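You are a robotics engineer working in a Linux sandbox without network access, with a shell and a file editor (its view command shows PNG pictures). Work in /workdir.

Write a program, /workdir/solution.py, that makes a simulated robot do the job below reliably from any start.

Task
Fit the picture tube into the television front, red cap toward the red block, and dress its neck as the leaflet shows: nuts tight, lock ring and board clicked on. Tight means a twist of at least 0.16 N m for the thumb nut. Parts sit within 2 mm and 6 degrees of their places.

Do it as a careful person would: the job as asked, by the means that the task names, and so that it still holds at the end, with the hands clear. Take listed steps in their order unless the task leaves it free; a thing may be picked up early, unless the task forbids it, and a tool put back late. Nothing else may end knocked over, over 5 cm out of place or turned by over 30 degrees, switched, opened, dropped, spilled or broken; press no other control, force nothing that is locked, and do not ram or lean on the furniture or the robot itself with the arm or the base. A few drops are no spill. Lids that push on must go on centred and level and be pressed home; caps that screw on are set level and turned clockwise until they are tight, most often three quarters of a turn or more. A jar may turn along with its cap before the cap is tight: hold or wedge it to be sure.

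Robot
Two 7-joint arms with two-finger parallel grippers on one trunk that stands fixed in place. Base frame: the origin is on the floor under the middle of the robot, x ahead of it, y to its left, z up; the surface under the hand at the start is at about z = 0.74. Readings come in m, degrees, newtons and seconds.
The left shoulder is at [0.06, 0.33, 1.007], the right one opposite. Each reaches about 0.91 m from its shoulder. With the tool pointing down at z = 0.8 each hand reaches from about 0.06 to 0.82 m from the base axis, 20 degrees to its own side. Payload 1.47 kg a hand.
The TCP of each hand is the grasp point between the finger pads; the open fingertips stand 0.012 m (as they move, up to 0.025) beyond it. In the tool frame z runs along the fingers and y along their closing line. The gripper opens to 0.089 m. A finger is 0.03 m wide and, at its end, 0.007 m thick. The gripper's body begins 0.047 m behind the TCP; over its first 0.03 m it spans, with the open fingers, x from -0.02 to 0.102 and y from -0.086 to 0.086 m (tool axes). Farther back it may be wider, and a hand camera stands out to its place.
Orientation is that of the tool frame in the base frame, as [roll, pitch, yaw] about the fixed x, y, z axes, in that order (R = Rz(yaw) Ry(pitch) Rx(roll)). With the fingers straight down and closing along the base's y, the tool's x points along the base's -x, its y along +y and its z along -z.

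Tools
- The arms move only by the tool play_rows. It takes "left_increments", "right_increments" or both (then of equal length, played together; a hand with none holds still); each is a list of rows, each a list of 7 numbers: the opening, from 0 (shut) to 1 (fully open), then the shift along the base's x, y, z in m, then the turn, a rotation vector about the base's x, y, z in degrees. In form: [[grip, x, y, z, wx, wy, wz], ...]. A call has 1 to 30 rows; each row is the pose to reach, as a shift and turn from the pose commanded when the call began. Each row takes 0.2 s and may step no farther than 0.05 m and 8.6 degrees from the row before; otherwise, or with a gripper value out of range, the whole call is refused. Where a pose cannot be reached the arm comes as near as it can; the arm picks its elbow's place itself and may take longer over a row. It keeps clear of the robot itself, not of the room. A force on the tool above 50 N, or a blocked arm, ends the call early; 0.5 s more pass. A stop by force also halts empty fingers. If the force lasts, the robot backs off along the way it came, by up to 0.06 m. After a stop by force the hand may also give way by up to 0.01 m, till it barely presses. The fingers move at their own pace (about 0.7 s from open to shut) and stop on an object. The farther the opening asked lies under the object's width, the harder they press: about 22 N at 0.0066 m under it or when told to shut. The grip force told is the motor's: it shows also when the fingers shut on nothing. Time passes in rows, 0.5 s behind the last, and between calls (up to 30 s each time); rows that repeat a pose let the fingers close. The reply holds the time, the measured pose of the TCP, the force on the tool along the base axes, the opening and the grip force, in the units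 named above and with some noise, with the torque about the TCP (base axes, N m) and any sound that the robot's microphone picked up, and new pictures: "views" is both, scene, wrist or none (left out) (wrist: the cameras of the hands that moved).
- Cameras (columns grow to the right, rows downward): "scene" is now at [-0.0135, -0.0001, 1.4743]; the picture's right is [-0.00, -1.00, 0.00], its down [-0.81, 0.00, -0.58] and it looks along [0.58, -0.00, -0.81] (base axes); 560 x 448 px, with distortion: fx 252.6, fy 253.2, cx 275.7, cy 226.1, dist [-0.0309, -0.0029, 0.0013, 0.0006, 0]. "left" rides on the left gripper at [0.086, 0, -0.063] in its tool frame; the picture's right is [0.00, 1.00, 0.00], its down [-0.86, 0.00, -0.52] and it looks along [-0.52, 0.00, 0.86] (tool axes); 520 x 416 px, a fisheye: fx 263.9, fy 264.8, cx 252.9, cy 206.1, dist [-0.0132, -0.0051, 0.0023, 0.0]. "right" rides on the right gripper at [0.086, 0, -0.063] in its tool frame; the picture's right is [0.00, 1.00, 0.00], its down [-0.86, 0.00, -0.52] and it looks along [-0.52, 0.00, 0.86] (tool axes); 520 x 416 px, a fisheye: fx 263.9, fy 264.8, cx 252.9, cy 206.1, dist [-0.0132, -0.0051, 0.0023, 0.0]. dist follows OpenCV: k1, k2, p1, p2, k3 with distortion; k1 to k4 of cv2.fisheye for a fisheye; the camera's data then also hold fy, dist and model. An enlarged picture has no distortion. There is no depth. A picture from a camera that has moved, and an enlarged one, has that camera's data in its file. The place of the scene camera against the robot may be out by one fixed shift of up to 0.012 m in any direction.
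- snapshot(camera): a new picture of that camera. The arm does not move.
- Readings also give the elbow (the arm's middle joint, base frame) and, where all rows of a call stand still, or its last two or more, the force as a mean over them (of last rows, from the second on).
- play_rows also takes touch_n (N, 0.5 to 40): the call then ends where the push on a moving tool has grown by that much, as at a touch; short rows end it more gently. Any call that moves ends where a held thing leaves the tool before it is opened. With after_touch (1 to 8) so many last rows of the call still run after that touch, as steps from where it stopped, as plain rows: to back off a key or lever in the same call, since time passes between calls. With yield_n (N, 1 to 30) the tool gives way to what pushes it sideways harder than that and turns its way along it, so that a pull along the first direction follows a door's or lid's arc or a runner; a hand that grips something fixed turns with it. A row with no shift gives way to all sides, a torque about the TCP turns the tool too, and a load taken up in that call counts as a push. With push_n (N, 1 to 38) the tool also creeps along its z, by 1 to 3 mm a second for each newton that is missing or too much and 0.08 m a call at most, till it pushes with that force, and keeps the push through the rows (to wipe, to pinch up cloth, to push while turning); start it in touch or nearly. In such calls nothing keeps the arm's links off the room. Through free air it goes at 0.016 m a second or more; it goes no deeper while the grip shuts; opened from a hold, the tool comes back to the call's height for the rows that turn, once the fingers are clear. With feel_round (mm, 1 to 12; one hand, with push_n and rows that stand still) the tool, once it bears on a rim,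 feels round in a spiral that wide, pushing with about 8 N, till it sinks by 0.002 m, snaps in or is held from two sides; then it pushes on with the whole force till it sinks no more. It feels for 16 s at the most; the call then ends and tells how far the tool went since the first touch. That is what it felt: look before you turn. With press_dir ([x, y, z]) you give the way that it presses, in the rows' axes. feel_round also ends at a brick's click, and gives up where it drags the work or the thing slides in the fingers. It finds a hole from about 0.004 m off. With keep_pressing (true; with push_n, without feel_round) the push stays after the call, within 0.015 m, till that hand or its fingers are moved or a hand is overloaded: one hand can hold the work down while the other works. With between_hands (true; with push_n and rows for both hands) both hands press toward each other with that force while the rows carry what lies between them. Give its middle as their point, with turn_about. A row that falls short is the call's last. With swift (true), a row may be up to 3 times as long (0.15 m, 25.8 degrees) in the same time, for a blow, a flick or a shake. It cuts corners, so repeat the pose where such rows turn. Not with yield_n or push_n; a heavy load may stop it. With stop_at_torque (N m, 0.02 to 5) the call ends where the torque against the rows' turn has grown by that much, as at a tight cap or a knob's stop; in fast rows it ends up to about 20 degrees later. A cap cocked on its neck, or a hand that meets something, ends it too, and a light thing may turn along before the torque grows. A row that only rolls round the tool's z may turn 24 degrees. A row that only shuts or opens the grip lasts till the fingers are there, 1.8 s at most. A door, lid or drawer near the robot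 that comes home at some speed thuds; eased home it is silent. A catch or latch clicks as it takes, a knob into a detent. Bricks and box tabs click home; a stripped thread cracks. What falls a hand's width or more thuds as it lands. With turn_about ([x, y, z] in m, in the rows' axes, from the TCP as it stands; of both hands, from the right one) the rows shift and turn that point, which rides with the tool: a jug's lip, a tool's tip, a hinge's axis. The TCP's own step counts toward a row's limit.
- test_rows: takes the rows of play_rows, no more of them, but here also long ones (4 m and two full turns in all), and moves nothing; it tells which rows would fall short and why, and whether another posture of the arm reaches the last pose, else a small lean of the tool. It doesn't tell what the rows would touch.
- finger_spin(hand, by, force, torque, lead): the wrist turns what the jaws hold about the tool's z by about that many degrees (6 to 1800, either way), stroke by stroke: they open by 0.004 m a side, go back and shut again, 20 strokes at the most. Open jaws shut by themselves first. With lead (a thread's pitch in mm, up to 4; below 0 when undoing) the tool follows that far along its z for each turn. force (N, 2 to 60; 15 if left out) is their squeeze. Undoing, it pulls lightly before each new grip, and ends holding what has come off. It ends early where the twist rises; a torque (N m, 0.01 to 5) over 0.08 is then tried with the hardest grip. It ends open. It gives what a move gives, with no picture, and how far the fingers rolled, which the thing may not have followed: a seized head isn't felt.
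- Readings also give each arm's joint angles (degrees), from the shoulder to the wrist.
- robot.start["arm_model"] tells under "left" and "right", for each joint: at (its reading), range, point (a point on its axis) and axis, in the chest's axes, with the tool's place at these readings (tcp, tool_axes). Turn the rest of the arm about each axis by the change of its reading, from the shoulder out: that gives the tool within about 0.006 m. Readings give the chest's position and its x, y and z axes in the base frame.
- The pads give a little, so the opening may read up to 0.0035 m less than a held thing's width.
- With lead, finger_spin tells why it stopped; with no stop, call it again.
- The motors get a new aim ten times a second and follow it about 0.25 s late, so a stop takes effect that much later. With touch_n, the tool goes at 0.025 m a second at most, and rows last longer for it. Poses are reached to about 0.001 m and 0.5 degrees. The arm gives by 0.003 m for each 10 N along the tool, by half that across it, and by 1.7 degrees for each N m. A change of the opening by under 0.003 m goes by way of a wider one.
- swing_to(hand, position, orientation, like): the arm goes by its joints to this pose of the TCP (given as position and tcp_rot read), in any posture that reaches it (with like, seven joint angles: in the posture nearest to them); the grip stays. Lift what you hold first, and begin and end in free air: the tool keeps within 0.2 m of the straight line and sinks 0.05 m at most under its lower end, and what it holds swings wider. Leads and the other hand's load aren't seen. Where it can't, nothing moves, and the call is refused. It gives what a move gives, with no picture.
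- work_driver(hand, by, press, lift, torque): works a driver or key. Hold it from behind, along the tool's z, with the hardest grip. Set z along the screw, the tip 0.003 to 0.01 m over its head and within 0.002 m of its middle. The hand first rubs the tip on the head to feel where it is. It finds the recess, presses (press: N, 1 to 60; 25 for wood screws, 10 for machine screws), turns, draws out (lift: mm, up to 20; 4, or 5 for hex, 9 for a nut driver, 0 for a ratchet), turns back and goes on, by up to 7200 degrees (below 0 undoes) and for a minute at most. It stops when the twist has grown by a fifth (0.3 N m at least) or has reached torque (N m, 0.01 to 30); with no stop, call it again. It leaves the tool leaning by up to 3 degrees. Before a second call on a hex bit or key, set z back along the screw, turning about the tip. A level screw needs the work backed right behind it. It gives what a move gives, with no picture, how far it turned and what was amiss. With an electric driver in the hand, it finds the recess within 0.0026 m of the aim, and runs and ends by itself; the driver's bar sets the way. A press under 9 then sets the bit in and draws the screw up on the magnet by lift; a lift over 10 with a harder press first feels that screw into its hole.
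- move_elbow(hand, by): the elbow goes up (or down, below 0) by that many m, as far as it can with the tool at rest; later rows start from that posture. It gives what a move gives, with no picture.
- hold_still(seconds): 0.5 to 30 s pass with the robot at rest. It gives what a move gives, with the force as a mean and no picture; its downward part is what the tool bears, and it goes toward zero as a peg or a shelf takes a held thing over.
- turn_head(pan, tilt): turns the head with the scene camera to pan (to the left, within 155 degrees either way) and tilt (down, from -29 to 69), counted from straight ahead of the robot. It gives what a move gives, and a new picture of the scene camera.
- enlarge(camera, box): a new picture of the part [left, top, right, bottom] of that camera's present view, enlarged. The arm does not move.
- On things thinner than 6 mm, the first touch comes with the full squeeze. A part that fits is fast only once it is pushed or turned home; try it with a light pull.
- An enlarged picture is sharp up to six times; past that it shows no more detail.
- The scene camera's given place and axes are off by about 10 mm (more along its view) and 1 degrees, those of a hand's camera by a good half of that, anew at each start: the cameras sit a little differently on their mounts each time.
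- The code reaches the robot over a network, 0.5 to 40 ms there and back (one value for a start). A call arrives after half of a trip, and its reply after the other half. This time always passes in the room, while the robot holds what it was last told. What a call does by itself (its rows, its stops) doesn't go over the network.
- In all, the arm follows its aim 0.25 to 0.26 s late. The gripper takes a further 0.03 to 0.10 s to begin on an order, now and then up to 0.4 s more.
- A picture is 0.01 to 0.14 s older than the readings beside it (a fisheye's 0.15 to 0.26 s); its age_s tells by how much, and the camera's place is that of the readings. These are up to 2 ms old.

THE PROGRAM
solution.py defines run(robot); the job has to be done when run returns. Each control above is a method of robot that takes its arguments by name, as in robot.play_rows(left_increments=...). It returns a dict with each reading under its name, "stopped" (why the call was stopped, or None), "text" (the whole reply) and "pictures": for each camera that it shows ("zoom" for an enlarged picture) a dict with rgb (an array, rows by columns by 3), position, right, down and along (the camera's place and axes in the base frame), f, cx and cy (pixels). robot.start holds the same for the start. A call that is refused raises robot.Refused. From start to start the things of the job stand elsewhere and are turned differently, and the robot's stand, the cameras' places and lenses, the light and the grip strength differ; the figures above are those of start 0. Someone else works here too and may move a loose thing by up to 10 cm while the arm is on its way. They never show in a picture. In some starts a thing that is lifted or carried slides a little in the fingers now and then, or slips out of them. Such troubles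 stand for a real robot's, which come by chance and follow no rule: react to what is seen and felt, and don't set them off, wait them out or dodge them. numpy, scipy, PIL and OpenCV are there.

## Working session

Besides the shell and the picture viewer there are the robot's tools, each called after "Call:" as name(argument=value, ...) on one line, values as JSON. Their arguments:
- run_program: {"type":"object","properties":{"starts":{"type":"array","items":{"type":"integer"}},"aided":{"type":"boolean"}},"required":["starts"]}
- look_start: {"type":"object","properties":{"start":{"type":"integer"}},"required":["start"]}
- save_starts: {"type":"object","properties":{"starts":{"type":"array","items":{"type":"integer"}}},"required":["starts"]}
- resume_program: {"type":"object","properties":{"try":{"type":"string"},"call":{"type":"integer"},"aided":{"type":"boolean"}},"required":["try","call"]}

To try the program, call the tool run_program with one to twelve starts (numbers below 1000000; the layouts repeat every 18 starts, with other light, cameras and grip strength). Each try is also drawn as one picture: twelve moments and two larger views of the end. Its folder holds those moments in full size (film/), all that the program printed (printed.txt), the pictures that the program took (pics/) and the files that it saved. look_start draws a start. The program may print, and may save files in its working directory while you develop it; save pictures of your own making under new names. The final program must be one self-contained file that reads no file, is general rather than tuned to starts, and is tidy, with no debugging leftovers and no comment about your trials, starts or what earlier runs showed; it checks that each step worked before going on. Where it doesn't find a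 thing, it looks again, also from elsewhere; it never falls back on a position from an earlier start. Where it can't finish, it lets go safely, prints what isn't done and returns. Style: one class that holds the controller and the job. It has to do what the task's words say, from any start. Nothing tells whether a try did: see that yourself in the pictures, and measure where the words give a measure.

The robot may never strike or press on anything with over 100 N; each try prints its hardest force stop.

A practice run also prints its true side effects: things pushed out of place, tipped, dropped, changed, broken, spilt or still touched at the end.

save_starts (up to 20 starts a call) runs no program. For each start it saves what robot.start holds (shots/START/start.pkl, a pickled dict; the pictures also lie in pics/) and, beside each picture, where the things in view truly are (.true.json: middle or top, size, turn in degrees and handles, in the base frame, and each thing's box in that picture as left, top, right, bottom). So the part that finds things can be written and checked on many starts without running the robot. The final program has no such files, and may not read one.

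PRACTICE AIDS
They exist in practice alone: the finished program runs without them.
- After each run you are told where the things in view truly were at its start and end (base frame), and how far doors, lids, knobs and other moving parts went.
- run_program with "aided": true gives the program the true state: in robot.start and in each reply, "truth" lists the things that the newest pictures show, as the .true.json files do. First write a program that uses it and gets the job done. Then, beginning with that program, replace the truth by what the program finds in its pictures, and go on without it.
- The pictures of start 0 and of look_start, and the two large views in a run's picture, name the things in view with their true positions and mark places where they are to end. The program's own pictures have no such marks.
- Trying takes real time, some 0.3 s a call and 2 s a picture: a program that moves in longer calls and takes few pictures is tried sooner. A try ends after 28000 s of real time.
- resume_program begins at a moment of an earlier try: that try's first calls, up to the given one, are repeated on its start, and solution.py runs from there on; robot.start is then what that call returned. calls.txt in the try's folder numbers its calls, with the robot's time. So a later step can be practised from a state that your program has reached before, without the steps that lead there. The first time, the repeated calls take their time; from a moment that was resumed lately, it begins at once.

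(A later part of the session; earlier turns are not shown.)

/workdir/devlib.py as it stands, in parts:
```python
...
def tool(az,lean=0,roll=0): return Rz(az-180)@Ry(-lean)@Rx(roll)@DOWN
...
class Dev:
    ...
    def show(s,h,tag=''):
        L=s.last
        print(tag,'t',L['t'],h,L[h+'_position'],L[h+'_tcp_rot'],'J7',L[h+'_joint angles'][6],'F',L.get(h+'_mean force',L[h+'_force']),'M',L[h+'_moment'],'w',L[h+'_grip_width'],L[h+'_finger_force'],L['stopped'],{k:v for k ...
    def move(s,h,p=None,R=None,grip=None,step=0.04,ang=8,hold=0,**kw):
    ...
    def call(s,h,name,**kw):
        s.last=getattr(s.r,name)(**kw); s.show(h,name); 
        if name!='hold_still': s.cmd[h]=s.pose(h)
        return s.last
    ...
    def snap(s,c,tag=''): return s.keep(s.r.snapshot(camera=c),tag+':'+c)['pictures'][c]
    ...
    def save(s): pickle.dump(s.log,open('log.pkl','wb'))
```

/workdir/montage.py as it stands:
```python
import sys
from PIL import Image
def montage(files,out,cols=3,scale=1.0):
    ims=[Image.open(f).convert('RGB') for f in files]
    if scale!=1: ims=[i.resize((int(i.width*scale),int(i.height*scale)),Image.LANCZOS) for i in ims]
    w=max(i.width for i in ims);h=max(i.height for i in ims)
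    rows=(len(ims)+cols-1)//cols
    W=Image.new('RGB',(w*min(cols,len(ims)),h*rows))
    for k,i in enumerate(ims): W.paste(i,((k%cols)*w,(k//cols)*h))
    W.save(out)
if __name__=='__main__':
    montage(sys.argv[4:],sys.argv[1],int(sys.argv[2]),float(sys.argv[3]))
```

```bash
cd /workdir; cut -c1-330 runs/009*/printed.txt | head -30;  python3 montage.py pics/m.png 3 1 $(ls runs/009_start3/pics/*.png | grep -v /000_); tail -3 runs/009*/calls.txt
```

```text
err [ 0.8 -1.   0.7] t 3.0 left [0.3608, 0.299, 1.0507] [179.9, -0.3, -90.0] J7 -82.0 F [0.1, -0.3, -0.2] M [0.02, 0.03, -0.01] w 0.0886 0.2 None {}
err [ 0.9 -0.3 -1.7] t 5.7 right [0.5709, -0.1753, 0.9183] [-179.7, 24.8, 175.2] J7 -142.4 F [0.51, 0.23, -0.17] M [-0.01, 0.0, -0.01] w 0.0886 0.0 None {}
err [-1.1 -1.   0.3] t 9.0 right [0.3289, -0.451, 1.0503] [-180.0, -0.1, 90.1] J7 -84.3 F [-0.2, 0.5, 0.1] M [-0.03, 0.0, 0.0] w 0.0886 0.0 None {}
err [0.4 0.6 0.5] t 11.9 left [0.3004, 0.1006, 0.8005] [179.9, -0.2, -90.2] J7 -50.8 F [-0.06, -0.25, -0.28] M [0.03, 0.01, 0.0] w 0.041 0.0 None {}
err [-0.2 -0.6  0.2] t 13.0 left [0.2998, 0.0994, 0.7782] [179.9, -0.2, -90.1] J7 -48.4 F [-0.3, 0.5, -0.9] M [-0.02, 0.0, 0.01] w 0.041 0.0 None {}
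err [ 0.4 -0.1 11.2] t 15.4 left [0.3004, 0.0999, 0.7712] [179.9, -0.2, -90.1] J7 -47.5 F [0.5, -0.7, 0.8] M [0.02, 0.0, 0.0] w 0.041 0.1 stopped in row 9 (left hand): the force on the tool changed by as much as was asked; the commanded pose now lies on the row's line, as far along as the tool got {'stopped in row 9 (left hand)'
hold_still t 16.4 left [0.3003, 0.1, 0.7712] [179.9, -0.2, -90.2] J7 -47.5 F [0.36, 0.21, 0.09] M [0.0, -0.01, 0.01] w 0.041 0.0 None {}
tip model 0.7693842913869839
err [-0.1  0.1 -0.7] t 17.1 left [0.3003, 0.1, 0.7993] [180.0, -0.2, -90.2] J7 -50.6 F [0.2, 0.0, 0.2] M [-0.01, 0.0, 0.0] w 0.041 0.1 None {}
err [ 0.4 -0.3 -0.7] t 18.4 left [0.3004, 0.0997, 0.7993] [179.9, 0.3, -89.7] J7 -49.2 F [-0.04, -0.06, -0.09] M [0.0, -0.01, 0.0] w 0.0 14.8 None {}
err [ 0.4 -0.4 -0.1] t 19.5 left [0.3004, 0.0996, 0.7779] [179.9, 0.3, -89.7] J7 -47.0 F [0.4, -0.6, -0.1] M [-0.01, -0.01, 0.0] w 0.0 14.2 None {}
err [ 0.  -0.1 11.5] t 22.1 left [0.3, 0.0999, 0.7715] [179.9, 0.3, -89.7] J7 -46.0 F [-0.1, -0.7, -0.1] M [0.01, 0.02, 0.02] w 0.0 15.1 stopped in row 10 (left hand): the force on the tool changed by as much as was asked; the commanded pose now lies on the row's line, as far along as the tool got {'stopped in row 10 (left hand)
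hold_still t 23.1 left [0.2999, 0.0999, 0.7714] [179.9, 0.3, -89.7] J7 -46.0 F [-0.16, 0.53, 0.33] M [0.02, 0.02, -0.02] w 0.0 15.2 None {}
tip model 0.7698586398650021
err [-0.3 -0.4  0. ] t 23.8 left [0.2997, 0.0995, 0.8] [-179.8, 0.1, -89.7] J7 -49.4 F [-0.5, -0.3, 1.1] M [-0.01, -0.01, -0.01] w 0.0 14.4 None {}
err [-1.1 -1.1 -1.1] t 25.3 left [0.2989, 0.0988, 0.9989] [-179.8, 0.2, -89.8] J7 -53.4 F [-0.3, 0.2, 0.5] M [0.0, -0.01, 0.0] w 0.0533 0.0 None {}
err [ 0.  -2.1 -2.4] t 27.8 left [0.485, 0.2729, 0.9976] [-179.8, 0.1, -90.3] J7 -81.9 F [0.34, 0.42, 0.17] M [-0.02, 0.0, -0.03] w 0.0533 0.1 None {}
err [-0.4  0.1 -0.5] t 30.2 left [0.4846, 0.2751, 0.9035] [-179.8, 0.1, -90.3] J7 -82.5 F [-0.08, 0.32, -0.15] M [-0.01, -0.02, -0.02] w 0.0533 0.0 None {}
err [-0.1  0.1 -0.4] t 31.3 left [0.4849, 0.2751, 0.9036] [-179.9, 0.0, -90.3] J7 -82.6 F [0.64, 0.14, 0.28] M [-0.03, 0.04, 0.03] w 0.0226 26.0 None {}
err [-0.1  0.1 -0.4] t 32.6 left [0.4849, 0.2751, 0.9036] [-179.9, 0.0, -90.3] J7 -82.6 F [1.22, 0.25, -0.19] M [-0.01, 0.07, 0.04] w 0.0226 26.0 None {}
hold_still t 34.1 left [0.4848, 0.2751, 0.9036] [-179.9, 0.0, -90.3] J7 -82.5 F [1.3, 0.12, 0.29] M [0.02, 0.01, -0.01] w 0.0226 25.8 None {}
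err [-0.1  0.6 -0.5] t 35.6 left [0.4849, 0.2756, 0.9495] [-179.9, 0.1, -90.3] J7 -82.4 F [0.6, -0.2, -4.9] M [0.0, 0.0, -0.02] w 0.0226 25.4 None {}
hold_still t 37.1 left [0.4845, 0.2757, 0.9495] [-179.8, 0.0, -90.3] J7 -82.4 F [-0.08, 0.05, -5.97] M [-0.01, -0.01, 0.03] w 0.0226 25.4 None {}
err [-0.7  0.2 -1.6] t 40.4 left [0.4643, 0.0152, 0.9484] [-179.9, -0.3, -90.2] J7 -50.9 F [-0.25, -0.2, -6.16] M [0.02, -0.01, -0.01] w 0.0226 26.2 None {}
err [-0.7  0.1 -1.1] t 42.5 left [0.4643, 0.0151, 0.9239] [-179.9, -0.3, -90.2] J7 -50.6 F [0.02, 0.06, -6.37] M [-0.03, 0.02, 0.02] w 0.0226 26.6 None {}
err [ 0.1 -0.6  7.4] t 46.2 left [0.4651, 0.0144, 0.9074] [-179.9, -0.2, -90.2] J7 -50.3 F [-1.0, -0.6, -5.0] M [0.09, -0.02, 0.02] w 0.0226 25.9 stopped in row 16 (left hand): the force on the tool changed by as much as was asked; the commanded pose now lies on the row's line, as far along as the tool got {'stopped in row 16 (l
hold_still t 47.2 left [0.4651, 0.0146, 0.9074] [-179.9, -0.3, -90.2] J7 -50.3 F [-0.16, 0.14, -5.5] M [0.06, -0.02, -0.02] w 0.0226 25.7 None {}
err [0.1 0.2 0.1] t 48.3 left [0.4652, 0.0146, 0.9075] [-179.8, -0.3, -90.2] J7 -50.3 F [-0.11, -0.19, -1.11] M [-0.03, 0.01, -0.05] w 0.0529 0.1 None {}
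err [ 2.2  1.3 -2.2] t 50.0 left [0.4673, 0.0157, 0.9978] [-179.9, -0.3, -90.2] J7 -51.4 F [-0.13, 0.41, 0.07] M [0.0, 0.01, 0.01] w 0.0529 0.0 None {}
err [-0.8  0.8  0.7] t 52.0 left [0.3392, 0.2458, 1.0007] [-179.8, -0.4, -90.2] J7 -73.0 F [0.0, -1.1, 0.2] M [0.04, -0.01, 0.02] w 0.0398 0.0 None {}
45 71.5 s play_rows
46 72.5 s hold_still
47 72.5 s enlarge
```

View /workdir/pics/m.png

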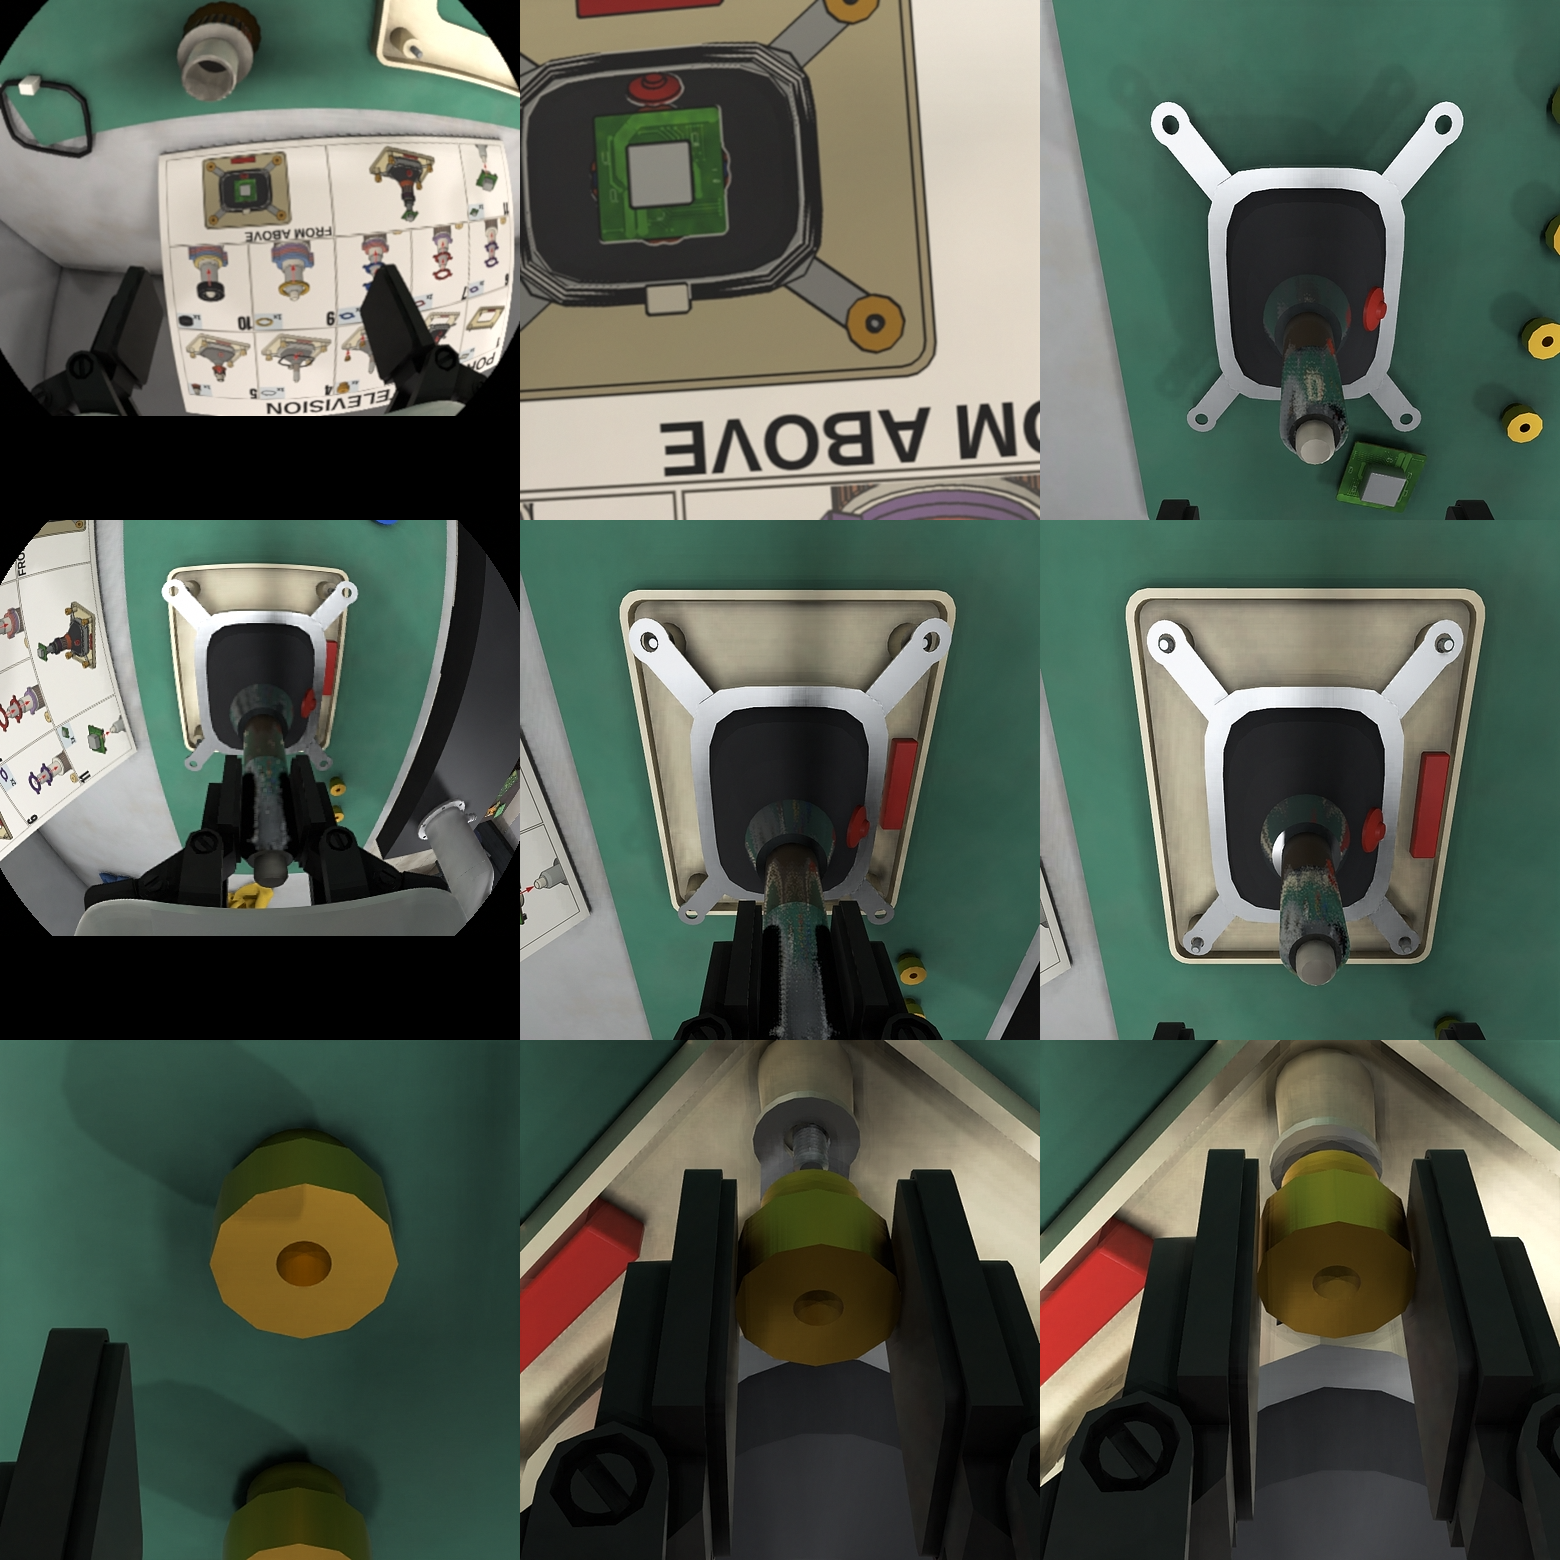

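```bash
cd /workdir; ls; cat devlib.py; cat e.py; cat vis.py
```

```text
cal1.py
cal2.py
cal3.py
corr3_left.npy
corr3_right.npy
devlib.py
e.py
meas.py
meas2.py
meas3.py
montage.py
pics
runs
shots
solution.py
start0
vis.py
import numpy as np, pickle, json
from scipy.spatial.transform import Rotation as Rot
def Rz(d): return Rot.from_euler('z',d,degrees=True).as_matrix()
def Ry(d): return Rot.from_euler('y',d,degrees=True).as_matrix()
def Rx(d): return Rot.from_euler('x',d,degrees=True).as_matrix()
DOWN=np.diag([-1.,1,-1])
def wrap(a): return (a+180)%360-180
def tool(az,lean=0,roll=0): return Rz(az-180)@Ry(-lean)@Rx(roll)@DOWN
def tip(w): return 0.0591+0.0595-0.15+np.sqrt(0.055**2-(w/2-0.009)**2)
SH={'left':np.array([0.06,0.33]),'right':np.array([0.06,-0.33])}
class Dev:
    def __init__(s,robot):
        s.r=robot; s.last=robot.start; s.grip={h:(1. if robot.start[h+'_finger_force']<3 else 0.) for h in SH}
        s.cmd={h:s.pose(h) for h in('left','right')}
        s.log=[]
    def pose(s,h):
        return np.array(s.last[h+'_position']),Rot.from_euler('xyz',s.last[h+'_tcp_rot'],degrees=True).as_matrix()
    def show(s,h,tag=''):
        L=s.last
        print(tag,'t',L['t'],h,L[h+'_position'],L[h+'_tcp_rot'],'J7',L[h+'_joint angles'][6],'F',L.get(h+'_mean force',L[h+'_force']),'M',L[h+'_moment'],'w',L[h+'_grip_width'],L[h+'_finger_force'],L['stopped'],{k:v for k,v in L.items() if not k.startswith(('left_','right_','chest','head')) and k not in('t','text','stopped','pictures','arm_model') and 'joints allow' not in k})
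    def move(s,h,p=None,R=None,grip=None,step=0.04,ang=8,hold=0,**kw):
        p0,R0=s.cmd[h]; p=p0 if p is None else np.array(p,float)
        if R is None: R=R0
        if grip is not None: s.grip[h]=grip
        az=lambda R:np.degrees(np.arctan2(R[1,0],R[0,0])); be=lambda p:np.degrees(np.arctan2(*(p[:2]-SH[h])[::-1]))
        j=s.last[h+'_joint angles'][6]*(1 if h=='left' else -1)
        ps0=j+wrap(az(R0)-be(p0)-j); da=wrap(az(R)-be(p))-ps0+be(p)-be(p0)
        tv=Rot.from_matrix((Rz(da)@R0).T@R).as_rotvec(degrees=True)
        n=int(max(1,np.ceil(np.linalg.norm(p-p0)/step),np.ceil((abs(da)+np.linalg.norm(tv))/ang)))
        poses=[(p0+(p-p0)*u,Rz(da*u)@R0@Rot.from_rotvec(tv*u,degrees=True).as_matrix()) for u in np.arange(1,n+1)/n]+[(p,R)]*hold
        while poses:
            k=20 if abs(da)>150 else 30
            part,poses=poses[:k],poses[k:]
            p0,R0=s.cmd[h]
            rows=[[float(s.grip[h]),*map(float,q-p0),*map(float,Rot.from_matrix(Q@R0.T).as_rotvec(degrees=True))] for q,Q in part]
            s.last=s.r.play_rows(**{h+'_increments':rows},**kw)
            s.cmd[h]=part[-1]
            if s.last['stopped']: s.cmd[h]=s.pose(h); break
        q,Q=s.pose(h)
        if np.linalg.norm(q-s.cmd[h][0])>0.008: s.cmd[h]=(q,Q); print('SHORT')
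        s.show(h,'err '+str(np.round((q-p)*1000,1)))
        return s.last
    def up(s,h,z,**kw):
        p=s.cmd[h][0]; return s.move(h,[p[0],p[1],z],**kw)
    def shut(s,h,w=0):
        s.move(h,grip=w/0.089); return s.move(h,hold=3)
    def call(s,h,name,**kw):
        s.last=getattr(s.r,name)(**kw); s.show(h,name); 
        if name!='hold_still': s.cmd[h]=s.pose(h)
        return s.last
    def keep(s,rep,tag):
        for c,p in rep['pictures'].items():
            s.log.append(dict(tag=tag,cam=c,pic=p,read={k:v for k,v in s.last.items() if k not in('pictures','arm_model')}))
        s.save()
        return rep
    def snap(s,c,tag=''): return s.keep(s.r.snapshot(camera=c),tag+':'+c)['pictures'][c]
    def zoom(s,c,box,tag=''): return s.keep(s.r.enlarge(camera=c,box=[int(b) for b in box]),tag+':'+c)['pictures']['zoom']
    def proj(s,h,P):
        p,R=s.pose(h); c=p+R@np.array([0.086,0,-0.063])
        A=np.array([[0,1,0],[-0.856,0,-0.517],[-0.517,0,0.856]])@R.T
        v=A@(np.array(P)-c); r=np.hypot(v[0],v[1]); th=np.arctan2(r,v[2])
        return np.array([255,207])+264*th*v[:2]/max(r,1e-9),np.linalg.norm(v)
    def zoom_at(s,h,P,size,tag=''):
        u,d=s.proj(h,P); w=max(264*np.arctan(size/d/2),43); hh=w
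        return s.zoom(h,[max(0,u[0]-w),max(0,u[1]-hh),min(520,u[0]+w),min(416,u[1]+hh)],tag)
    def save(s): pickle.dump(s.log,open('log.pkl','wb'))
def run(robot):
    d=Dev(robot); L='left';Rr='right'
    d.move(L,[0.36,0.3,1.05],tool(270))
    d.move(Rr,[0.57,-0.175,0.92],tool(175,25),hold=3)
    d.snap(Rr); d.zoom_at(Rr,[0.67,-0.175,0.80],0.08,'leaflet')
    d.move(Rr,[0.33,-0.45,1.05],tool(90))
    # fingertip against the mat
    for w in (0.041,0.0):
        d.move(L,[0.30,0.10,0.80],tool(270),grip=w/0.089,hold=3)
        d.up(L,0.778,step=0.01)
        d.up(L,0.76,step=0.001,touch_n=4); d.call(L,'hold_still',seconds=0.5); print('tip model',tip(d.last['left_grip_width'])+0.747)
        d.up(L,0.80)
    d.up(L,1.0,grip=0.6)
    T=np.array([0.485,0.275,0]); F=np.array([0.465,0.015,0])
    d.move(L,T+[0,0,1.0],tool(270),hold=3); d.zoom_at(L,T+[0,0,0.77],0.25,'tube_hover')
    d.up(L,0.904,step=0.015,hold=2); d.shut(L); d.call(L,'hold_still',seconds=1)
    d.up(L,0.95,step=0.01); d.call(L,'hold_still',seconds=1)
    d.move(L,F+[0,0,0.95],step=0.025,hold=3); d.snap(L,'tube_carried')
    d.up(L,0.925,step=0.005,hold=3); d.zoom_at(L,F+[0,0,0.785],0.25,'tube_held')
    d.up(L,0.90,step=0.0015,touch_n=6); d.call(L,'hold_still',seconds=0.5)
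    d.move(L,grip=0.6); d.up(L,1.0,hold=3); d.zoom_at(L,F+[0,0,0.77],0.25,'tube_placed')
    N=np.array([0.34,0.245,0]); S=F+[-0.066,0.082,0]
    d.move(L,N+[0,0,1.0],tool(270),grip=0.45); d.up(L,0.82,hold=3); d.zoom_at(L,N+[0,0,0.767],0.06,'nut_hover')
    d.up(L,0.747+0.008+tip(0.022),step=0.01,hold=2); d.shut(L)
    d.up(L,0.86); d.move(L,S+[0,0,0.86],tool(130),step=0.03)
    d.up(L,0.825,step=0.01,hold=3); d.zoom_at(L,S+[0,0,0.80],0.07,'nut_held')
    d.up(L,0.80,step=0.001,touch_n=3); d.call(L,'hold_still',seconds=0.5); d.zoom_at(L,S+[0,0,0.79],0.07,'nut_on')
    d.save()
import numpy as np, cv2
from scipy.spatial.transform import Rotation as Rot
from scipy.optimize import least_squares
from scipy import ndimage
class View:
    def __init__(s,pic,corr=None):
        s.pic=pic; s.rgb=np.asarray(pic['rgb']); 
        A=np.array([pic['right'],pic['down'],pic['along']],float)
        u,_,vt=np.linalg.svd(A); s.A0=u@vt; s.c0=np.array(pic['position'],float)
        s.f=np.array([pic['f'],pic.get('fy',pic['f'])]); s.pp=np.array([pic['cx'],pic['cy']])
        s.model=pic.get('model'); s.k=np.array(pic.get('dist',[0]*5),float)
        s.set(np.zeros(6) if corr is None else corr)
    def set(s,corr):
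        s.c=s.c0+s.A0.T@corr[:3]; s.A=Rot.from_rotvec(corr[3:6]).as_matrix()@s.A0
        s.ex=np.array(corr[6:]) if len(corr)>6 else None
        return s
    def project(s,P):
        v=(np.asarray(P,float)-s.c)@s.A.T
        if s.model=='fisheye':
            r=np.hypot(v[...,0],v[...,1]); t=np.arctan2(r,v[...,2]); k=s.k
            xy=v[...,:2]*(t*(1+k[0]*t**2+k[1]*t**4+k[2]*t**6+k[3]*t**8)/np.maximum(r,1e-9))[...,None]
        else:
            xy=v[...,:2]/v[...,2:]
            if s.model:
                k=s.k;x,y=xy[...,0],xy[...,1];r2=x*x+y*y;g=1+k[0]*r2+k[1]*r2**2+k[4]*r2**3
                xy=np.stack([x*g+2*k[2]*x*y+k[3]*(r2+2*x*x),y*g+k[2]*(r2+2*y*y)+2*k[3]*x*y],-1)
        return xy*s.f+s.pp
    def ray(s,uv):
        xy=(np.asarray(uv,float)-s.pp)/s.f
        if s.model=='fisheye':
            d=np.linalg.norm(xy,axis=-1);t=d.copy();k=s.k
            for _ in range(8): t=d/(1+k[0]*t**2+k[1]*t**4+k[2]*t**6+k[3]*t**8)
            v=np.concatenate([xy*(np.sin(t)/np.maximum(d,1e-9))[...,None],np.cos(t)[...,None]],-1)
        else:
            if s.model: xy=cv2.undistortPoints(xy.reshape(-1,1,2),np.eye(3),s.k).reshape(xy.shape)
            v=np.concatenate([xy,np.ones(xy.shape[:-1]+(1,))],-1)
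        v=v@s.A; return v/np.linalg.norm(v,axis=-1,keepdims=True)
    def at(s,uv,z):
        v=s.ray(uv); return s.c+v*((z-s.c[2])/v[...,2])[...,None]
    def sample(s,uv,img=None):
        img=s.rgb if img is None else img
        return cv2.remap(img,uv[...,0].astype(np.float32),uv[...,1].astype(np.float32),cv2.INTER_LINEAR)
    def top(s,c,z,half,res):
        g=np.arange(-half,half+res/2,res); X,Y=np.meshgrid(g,g)
        P=np.stack([c[0]+X,c[1]-Y,np.full_like(X,z)],-1)
        return s.sample(s.project(P))
def circle(r,z=0,n=48,c=(0,0),a0=0,a1=360):
    a=np.radians(a0+(a1-a0)*(np.arange(n)+.5)/n)
    return np.c_[c[0]+r*np.cos(a),c[1]+r*np.sin(a),np.full(n,z),-np.sin(a),np.cos(a),np.zeros(n)]
def tone(rgb,s=1.0):
    return cv2.GaussianBlur(np.log(rgb.astype(np.float32)+20),(0,0),s)
def edges(v,P,T,reach):
    uv=v.project(P); t=v.project(P+1e-4*T)-uv; t/=np.linalg.norm(t,axis=1,keepdims=True)
    n=np.c_[t[:,1],-t[:,0]]
    if not hasattr(v,'lin'): v.lin=cv2.GaussianBlur(v.rgb.astype(np.float32),(0,0),1.0)
    s=np.arange(-reach-1,reach+1.01,0.5)
    prof=sum(v.sample(uv[:,None]+s[None,:,None]*n[:,None]+k*t[:,None],v.lin) for k in(-1.5,0,1.5))/3
    g=np.linalg.norm(prof[:,2:]-prof[:,:-2],axis=2); s=s[1:-1]
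    k=1+np.argmax(g[:,1:-1]*np.exp(-0.5*(s[1:-1]/reach)**2),1); i=np.arange(len(k))
    a,b,c=g[i,k-1],g[i,k],g[i,k+1]
    off=s[k]+0.5*np.clip(0.5*(a-c)/np.minimum(a-2*b+c,-1e-6),-1,1)
    return uv+off[:,None]*n,n,b
```

View /workdir/start0/pics/000_scene.png

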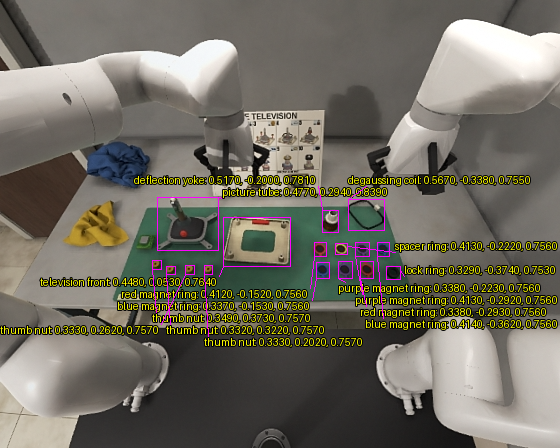

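```bash
cd /workdir; ls runs runs/009_start3 runs/009_start3/pics pics; cat runs/009_start3/calls.txt | cut -c1-150; cat meas.py montage.py; cat shots/3/pics/*scene*.true.json | head -80
```

```text
pics:
m.png
m2.png
m3.png
scenes0.png
scenes1.png
scenes2.png

runs:
002_start1
003_start5
004_start5
005_start5
006_start3
007_start3
008_start3
009_start3

runs/009_start3:
calls.txt
film
film.png
log.pkl
pics
printed.txt
solution.py

runs/009_start3/pics:
000_left.json
000_left.png
000_right.json
000_right.png
000_scene.json
000_scene.png
004_right.json
004_right.png
005_zoom.json
005_zoom.png
023_zoom.json
023_zoom.png
033_left.json
033_left.png
035_zoom.json
035_zoom.png
041_zoom.json
041_zoom.png
045_zoom.json
045_zoom.png
055_zoom.json
055_zoom.png
059_zoom.json
059_zoom.png
1 3.0 s play_rows
2 5.7 s play_rows
3 5.7 s snapshot
4 5.7 s enlarge
5 9.0 s play_rows
6 11.9 s play_rows
7 13.0 s play_rows
8 15.4 s play_rows
9 16.4 s hold_still
10 17.1 s play_rows
11 18.4 s play_rows
12 19.5 s play_rows
13 22.1 s play_rows
14 23.1 s hold_still
15 23.8 s play_rows
16 25.3 s play_rows
17 27.8 s play_rows
18 27.9 s enlarge
19 30.2 s play_rows
20 31.3 s play_rows
21 32.6 s play_rows
22 34.1 s hold_still
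23 35.6 s play_rows
24 37.1 s hold_still
25 40.4 s play_rows
26 40.4 s snapshot
27 42.5 s play_rows
28 42.5 s enlarge
29 46.2 s play_rows
30 47.2 s hold_still
31 48.3 s play_rows
32 50.0 s play_rows
33 50.0 s enlarge
34 52.0 s play_rows
35 54.1 s play_rows
36 54.1 s enlarge
37 56.0 s play_rows
38 56.9 s play_rows
39 58.2 s play_rows
40 59.3 s play_rows
41 63.8 s play_rows
42 65.9 s play_rows
43 67.8 s play_rows
44 67.8 s enlarge
45 71.5 s play_rows
46 72.5 s hold_still
47 72.5 s enlarge
import pickle,sys
from vis import *
log=pickle.load(open('runs/008_start3/log.pkl','rb'))
def calib():
    h='left';z=0.767;P0=[0.34,0.245,0.767]
    L=[l for l in log if l['tag']=='nut:left']
    V=[View(l['pic'],np.load('corr3_'+h+'.npy')) for l in L]
    obs=[]
    for v in V:
        x=np.r_[P0[:2],0.0034,0.0113]
        def mod(x): return np.vstack([circle(x[2],z,48,x[:2]),circle(x[3],z,96,x[:2])])
        for reach in(10,6,4,4):
            M=mod(x); e,n,w=edges(v,M[:,:3],M[:,3:],reach)
            r=least_squares(lambda x:((v.project(mod(x)[:,:3])-e)*n).sum(1),x,x_scale=1e-3,loss='soft_l1'); x=r.x
        obs.append(v.project(np.r_[x[:2],z]))
    def cen(x):
        return np.array([v.set(x[:6]).at(o,x[8])[:2]-x[6:8] for v,o in zip(V,obs)])
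    r=least_squares(lambda x:np.r_[cen(x).ravel()/1e-4,x[:3]/0.005,x[3:6]/0.01,(x[8]-0.767)/0.0003],np.r_[np.zeros(6),P0],x_scale=1e-3)
    print(np.round(r.x[:3]*1000,2),np.round(np.degrees(r.x[3:6]),2),np.round(r.x[6:],5)); print(np.round(cen(r.x)*1000,2).T)
    np.save('corr3_left',r.x[:6])
def get(tag):
    l=[l for l in log if l['tag'].split(':')[0]==tag][0]
    return View(l['pic'],np.load('corr3_'+l['tag'].split(':')[1]+'.npy'))
def plane(v,o,a,b,half,step,title='',N=760,vo=0):
    g=np.linspace(-half,half,N)/1000; X,Y=np.meshgrid(g,-g)
    P=np.array(o)+X[...,None]*np.array(a)+(Y[...,None]+vo/1000)*np.array(b)
    im=v.sample(v.project(P)); im=(255*(im/255.)**0.7).astype(np.uint8).copy(); ov=im.copy()
    for k in range(-int((half+abs(vo))//step),int((half+abs(vo))//step)+1):
        u=int(round((k*step+half)/(2*half)*(N-1))); w=int(round((half-k*step+vo)/(2*half)*(N-1)))
        cv2.line(ov,(u,0),(u,N),(255,0,255),1); cv2.line(ov,(0,w),(N,w),(255,0,255),1)
        cv2.putText(im,str(k*step),(u+2,N-4),0,0.38,(255,255,0),1);cv2.putText(im,str(k*step),(2,w-2),0,0.38,(255,255,0),1)
        cv2.putText(ov,str(k*step),(u+2,N-4),0,0.38,(255,255,0),1);cv2.putText(ov,str(k*step),(2,w-2),0,0.38,(255,255,0),1)
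    im=cv2.addWeighted(im,0.65,ov,0.35,0); cv2.putText(im,title,(40,20),0,0.6,(0,255,255),2)
    return im
def sheet(ims,cols,out='pics/m.png'):
    h=max(i.shape[0] for i in ims);w=max(i.shape[1] for i in ims)
    W=np.zeros((h*((len(ims)+cols-1)//cols),w*cols,3),np.uint8)
    for k,i in enumerate(ims): W[k//cols*h:k//cols*h+i.shape[0],k%cols*w:k%cols*w+i.shape[1]]=i
    cv2.imwrite(out,W[...,::-1])
X,Y,Z=np.eye(3)
if __name__=='__main__':
    calib()
    b=np.array([-0.0005,0.0001,0])
    F=np.array([0.465,0.015,0.747])+b; T=np.array([0.485,0.275,0.747])+b
    sheet([plane(get('front_top'),F+[0,0,0.016],X,Y,115,10,'front z16'),
      plane(get('stud_top'),F+[0,0,0.035]+[-0.065,0.08,0],X,Y,28,5,'stud top z35 about (-65,80)'),
      plane(get('stud_side'),F+[-0.066,0.082,0],X,Z,25,5,'stud side',vo=20),
      plane(get('tube_side'),T,X,Z,100,10,'tube side',vo=95)],2)
    sheet([plane(get('tube_top'),T+[0,0,0.022],X,Y,100,10,'tube z22'),
      plane(get('ear_top'),T+[-0.065,0.08,0.022],X,Y,25,5,'ear z22 about (-65,80)'),
      plane(get('tip_side'),T,X,Z,25,5,'tip side',vo=170),
      plane(get('body_side'),T,X,Z,55,5,'body side',vo=55)],2,'pics/m2.png')
import sys
from PIL import Image
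def montage(files,out,cols=3,scale=1.0):
    ims=[Image.open(f).convert('RGB') for f in files]
    if scale!=1: ims=[i.resize((int(i.width*scale),int(i.height*scale)),Image.LANCZOS) for i in ims]
    w=max(i.width for i in ims);h=max(i.height for i in ims)
    rows=(len(ims)+cols-1)//cols
    W=Image.new('RGB',(w*min(cols,len(ims)),h*rows))
    for k,i in enumerate(ims): W.paste(i,((k%cols)*w,(k//cols)*h))
    W.save(out)
if __name__=='__main__':
    montage(sys.argv[4:],sys.argv[1],int(sys.argv[2]),float(sys.argv[3]))
{"time_s": 0.0, "things": [{"name": "television front", "centre": [0.465, 0.015, 0.764], "size": [0.21, 0.175, 0.035], "yaw": -90.0, "tilt": 0, "foot_top_z": [0.747, 0.782], "box": [232, 211, 304, 262]}, {"name": "picture tube", "centre": [0.485, 0.275, 0.839], "size": [0.183, 0.151, 0.185], "yaw": -90.0, "tilt": 0, "foot_top_z": [0.747, 0.932], "box": [150, 188, 218, 247]}, {"name": "degaussing coil", "centre": [0.567, -0.4, 0.755], "size": [0.13, 0.109, 0.019], "yaw": 65.0, "tilt": 0, "foot_top_z": [0.745, 0.765], "box": [373, 198, 413, 227]}, {"name": "deflection yoke", "centre": [0.535, -0.2, 0.781], "size": [0.057, 0.057, 0.068], "yaw": -90.0, "tilt": 0, "foot_top_z": [0.747, 0.815], "box": [326, 203, 345, 227]}, {"name": "purple magnet ring", "centre": [0.34, -0.24, 0.756], "size": [0.055, 0.041, 0.003], "yaw": 0.0, "tilt": 0, "foot_top_z": [0.755, 0.758], "box": [350, 264, 365, 282]}, {"name": "purple magnet ring", "centre": [0.415, -0.31, 0.756], "size": [0.055, 0.041, 0.003], "yaw": 0.0, "tilt": 0, "foot_top_z": [0.755, 0.758], "box": [370, 242, 384, 258]}, {"name": "red magnet ring", "centre": [0.415, -0.17, 0.756], "size": [0.055, 0.041, 0.003], "yaw": 0.0, "tilt": 0, "foot_top_z": [0.755, 0.758], "box": [324, 241, 337, 258]}, {"name": "red magnet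 ring", "centre": [0.34, -0.31, 0.756], "size": [0.055, 0.041, 0.003], "yaw": 0.0, "tilt": 0, "foot_top_z": [0.755, 0.758], "box": [375, 264, 390, 282]}, {"name": "blue magnet ring", "centre": [0.415, -0.38, 0.756], "size": [0.055, 0.041, 0.003], "yaw": 0.0, "tilt": 0, "foot_top_z": [0.755, 0.758], "box": [392, 243, 407, 259]}, {"name": "blue magnet ring", "centre": [0.34, -0.17, 0.756], "size": [0.055, 0.041, 0.003], "yaw": 0.0, "tilt": 0, "foot_top_z": [0.755, 0.758], "box": [325, 263, 340, 282]}, {"name": "spacer ring", "centre": [0.415, -0.24, 0.756], "size": [0.039, 0.039, 0.003], "yaw": -90.0, "tilt": 0, "foot_top_z": [0.755, 0.758], "box": [347, 244, 360, 255]}, {"name": "thumb nut", "centre": [0.34, 0.365, 0.757], "size": [0.023, 0.023, 0.02], "yaw": -90.0, "tilt": 0, "foot_top_z": [0.747, 0.767], "box": [140, 264, 150, 273]}, {"name": "thumb nut", "centre": [0.34, 0.305, 0.757], "size": [0.023, 0.023, 0.02], "yaw": -90.0, "tilt": 0, "foot_top_z": [0.747, 0.767], "box": [161, 264, 170, 274]}, {"name": "thumb nut", "centre": [0.34, 0.245, 0.757], "size": [0.023, 0.023, 0.02], "yaw": -90.0, "tilt": 0, "foot_top_z": [0.747, 0.767], "box": [182, 265, 191, 274]}, {"name": "thumb nut", "centre": [0.352, 0.183, 0.757], "size": [0.023, 0.023, 0.02], "yaw": -63.0, "tilt": 0, "foot_top_z": [0.747, 0.767], "box": [205, 262, 214, 271]}, {"name": "lock ring", "centre": [0.34, -0.38, 0.753], "size": [0.038, 0.038, 0.013], "yaw": -90.0, "tilt": 0, "foot_top_z": [0.747, 0.76], "box": [398, 267, 414, 281]}]}
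```

```bash
cd /workdir; python montage.py pics/m.png 3 1 runs/009_start3/pics/005_zoom.png runs/009_start3/pics/023_zoom.png runs/009_start3/pics/035_zoom.png runs/009_start3/pics/041_zoom.png runs/009_start3/pics/055_zoom.png runs/009_start3/pics/059_zoom.png
cat > e.py <<'EOF'
def run(robot):
    d=Dev(robot); L='left';Rr='right'
    S=np.array([0.399,0.097,0])
    d.move(L,grip=0.4); d.move(L,None,tool(90),hold=2); d.show(L)
    d.snap(L,'before')
    for k in range(4):
        r=d.call(L,'finger_spin',hand=L,by=1800,force=15,torque=0.22,lead=1.0); print(r['text'])
        d.snap(L,'spin%d'%k)
        if 'twist' in r['text'] or 'tight' in r['text']: break
    d.save()
EOF
cat devlib.py e.py > solution.py
```

```text
(no output)
```

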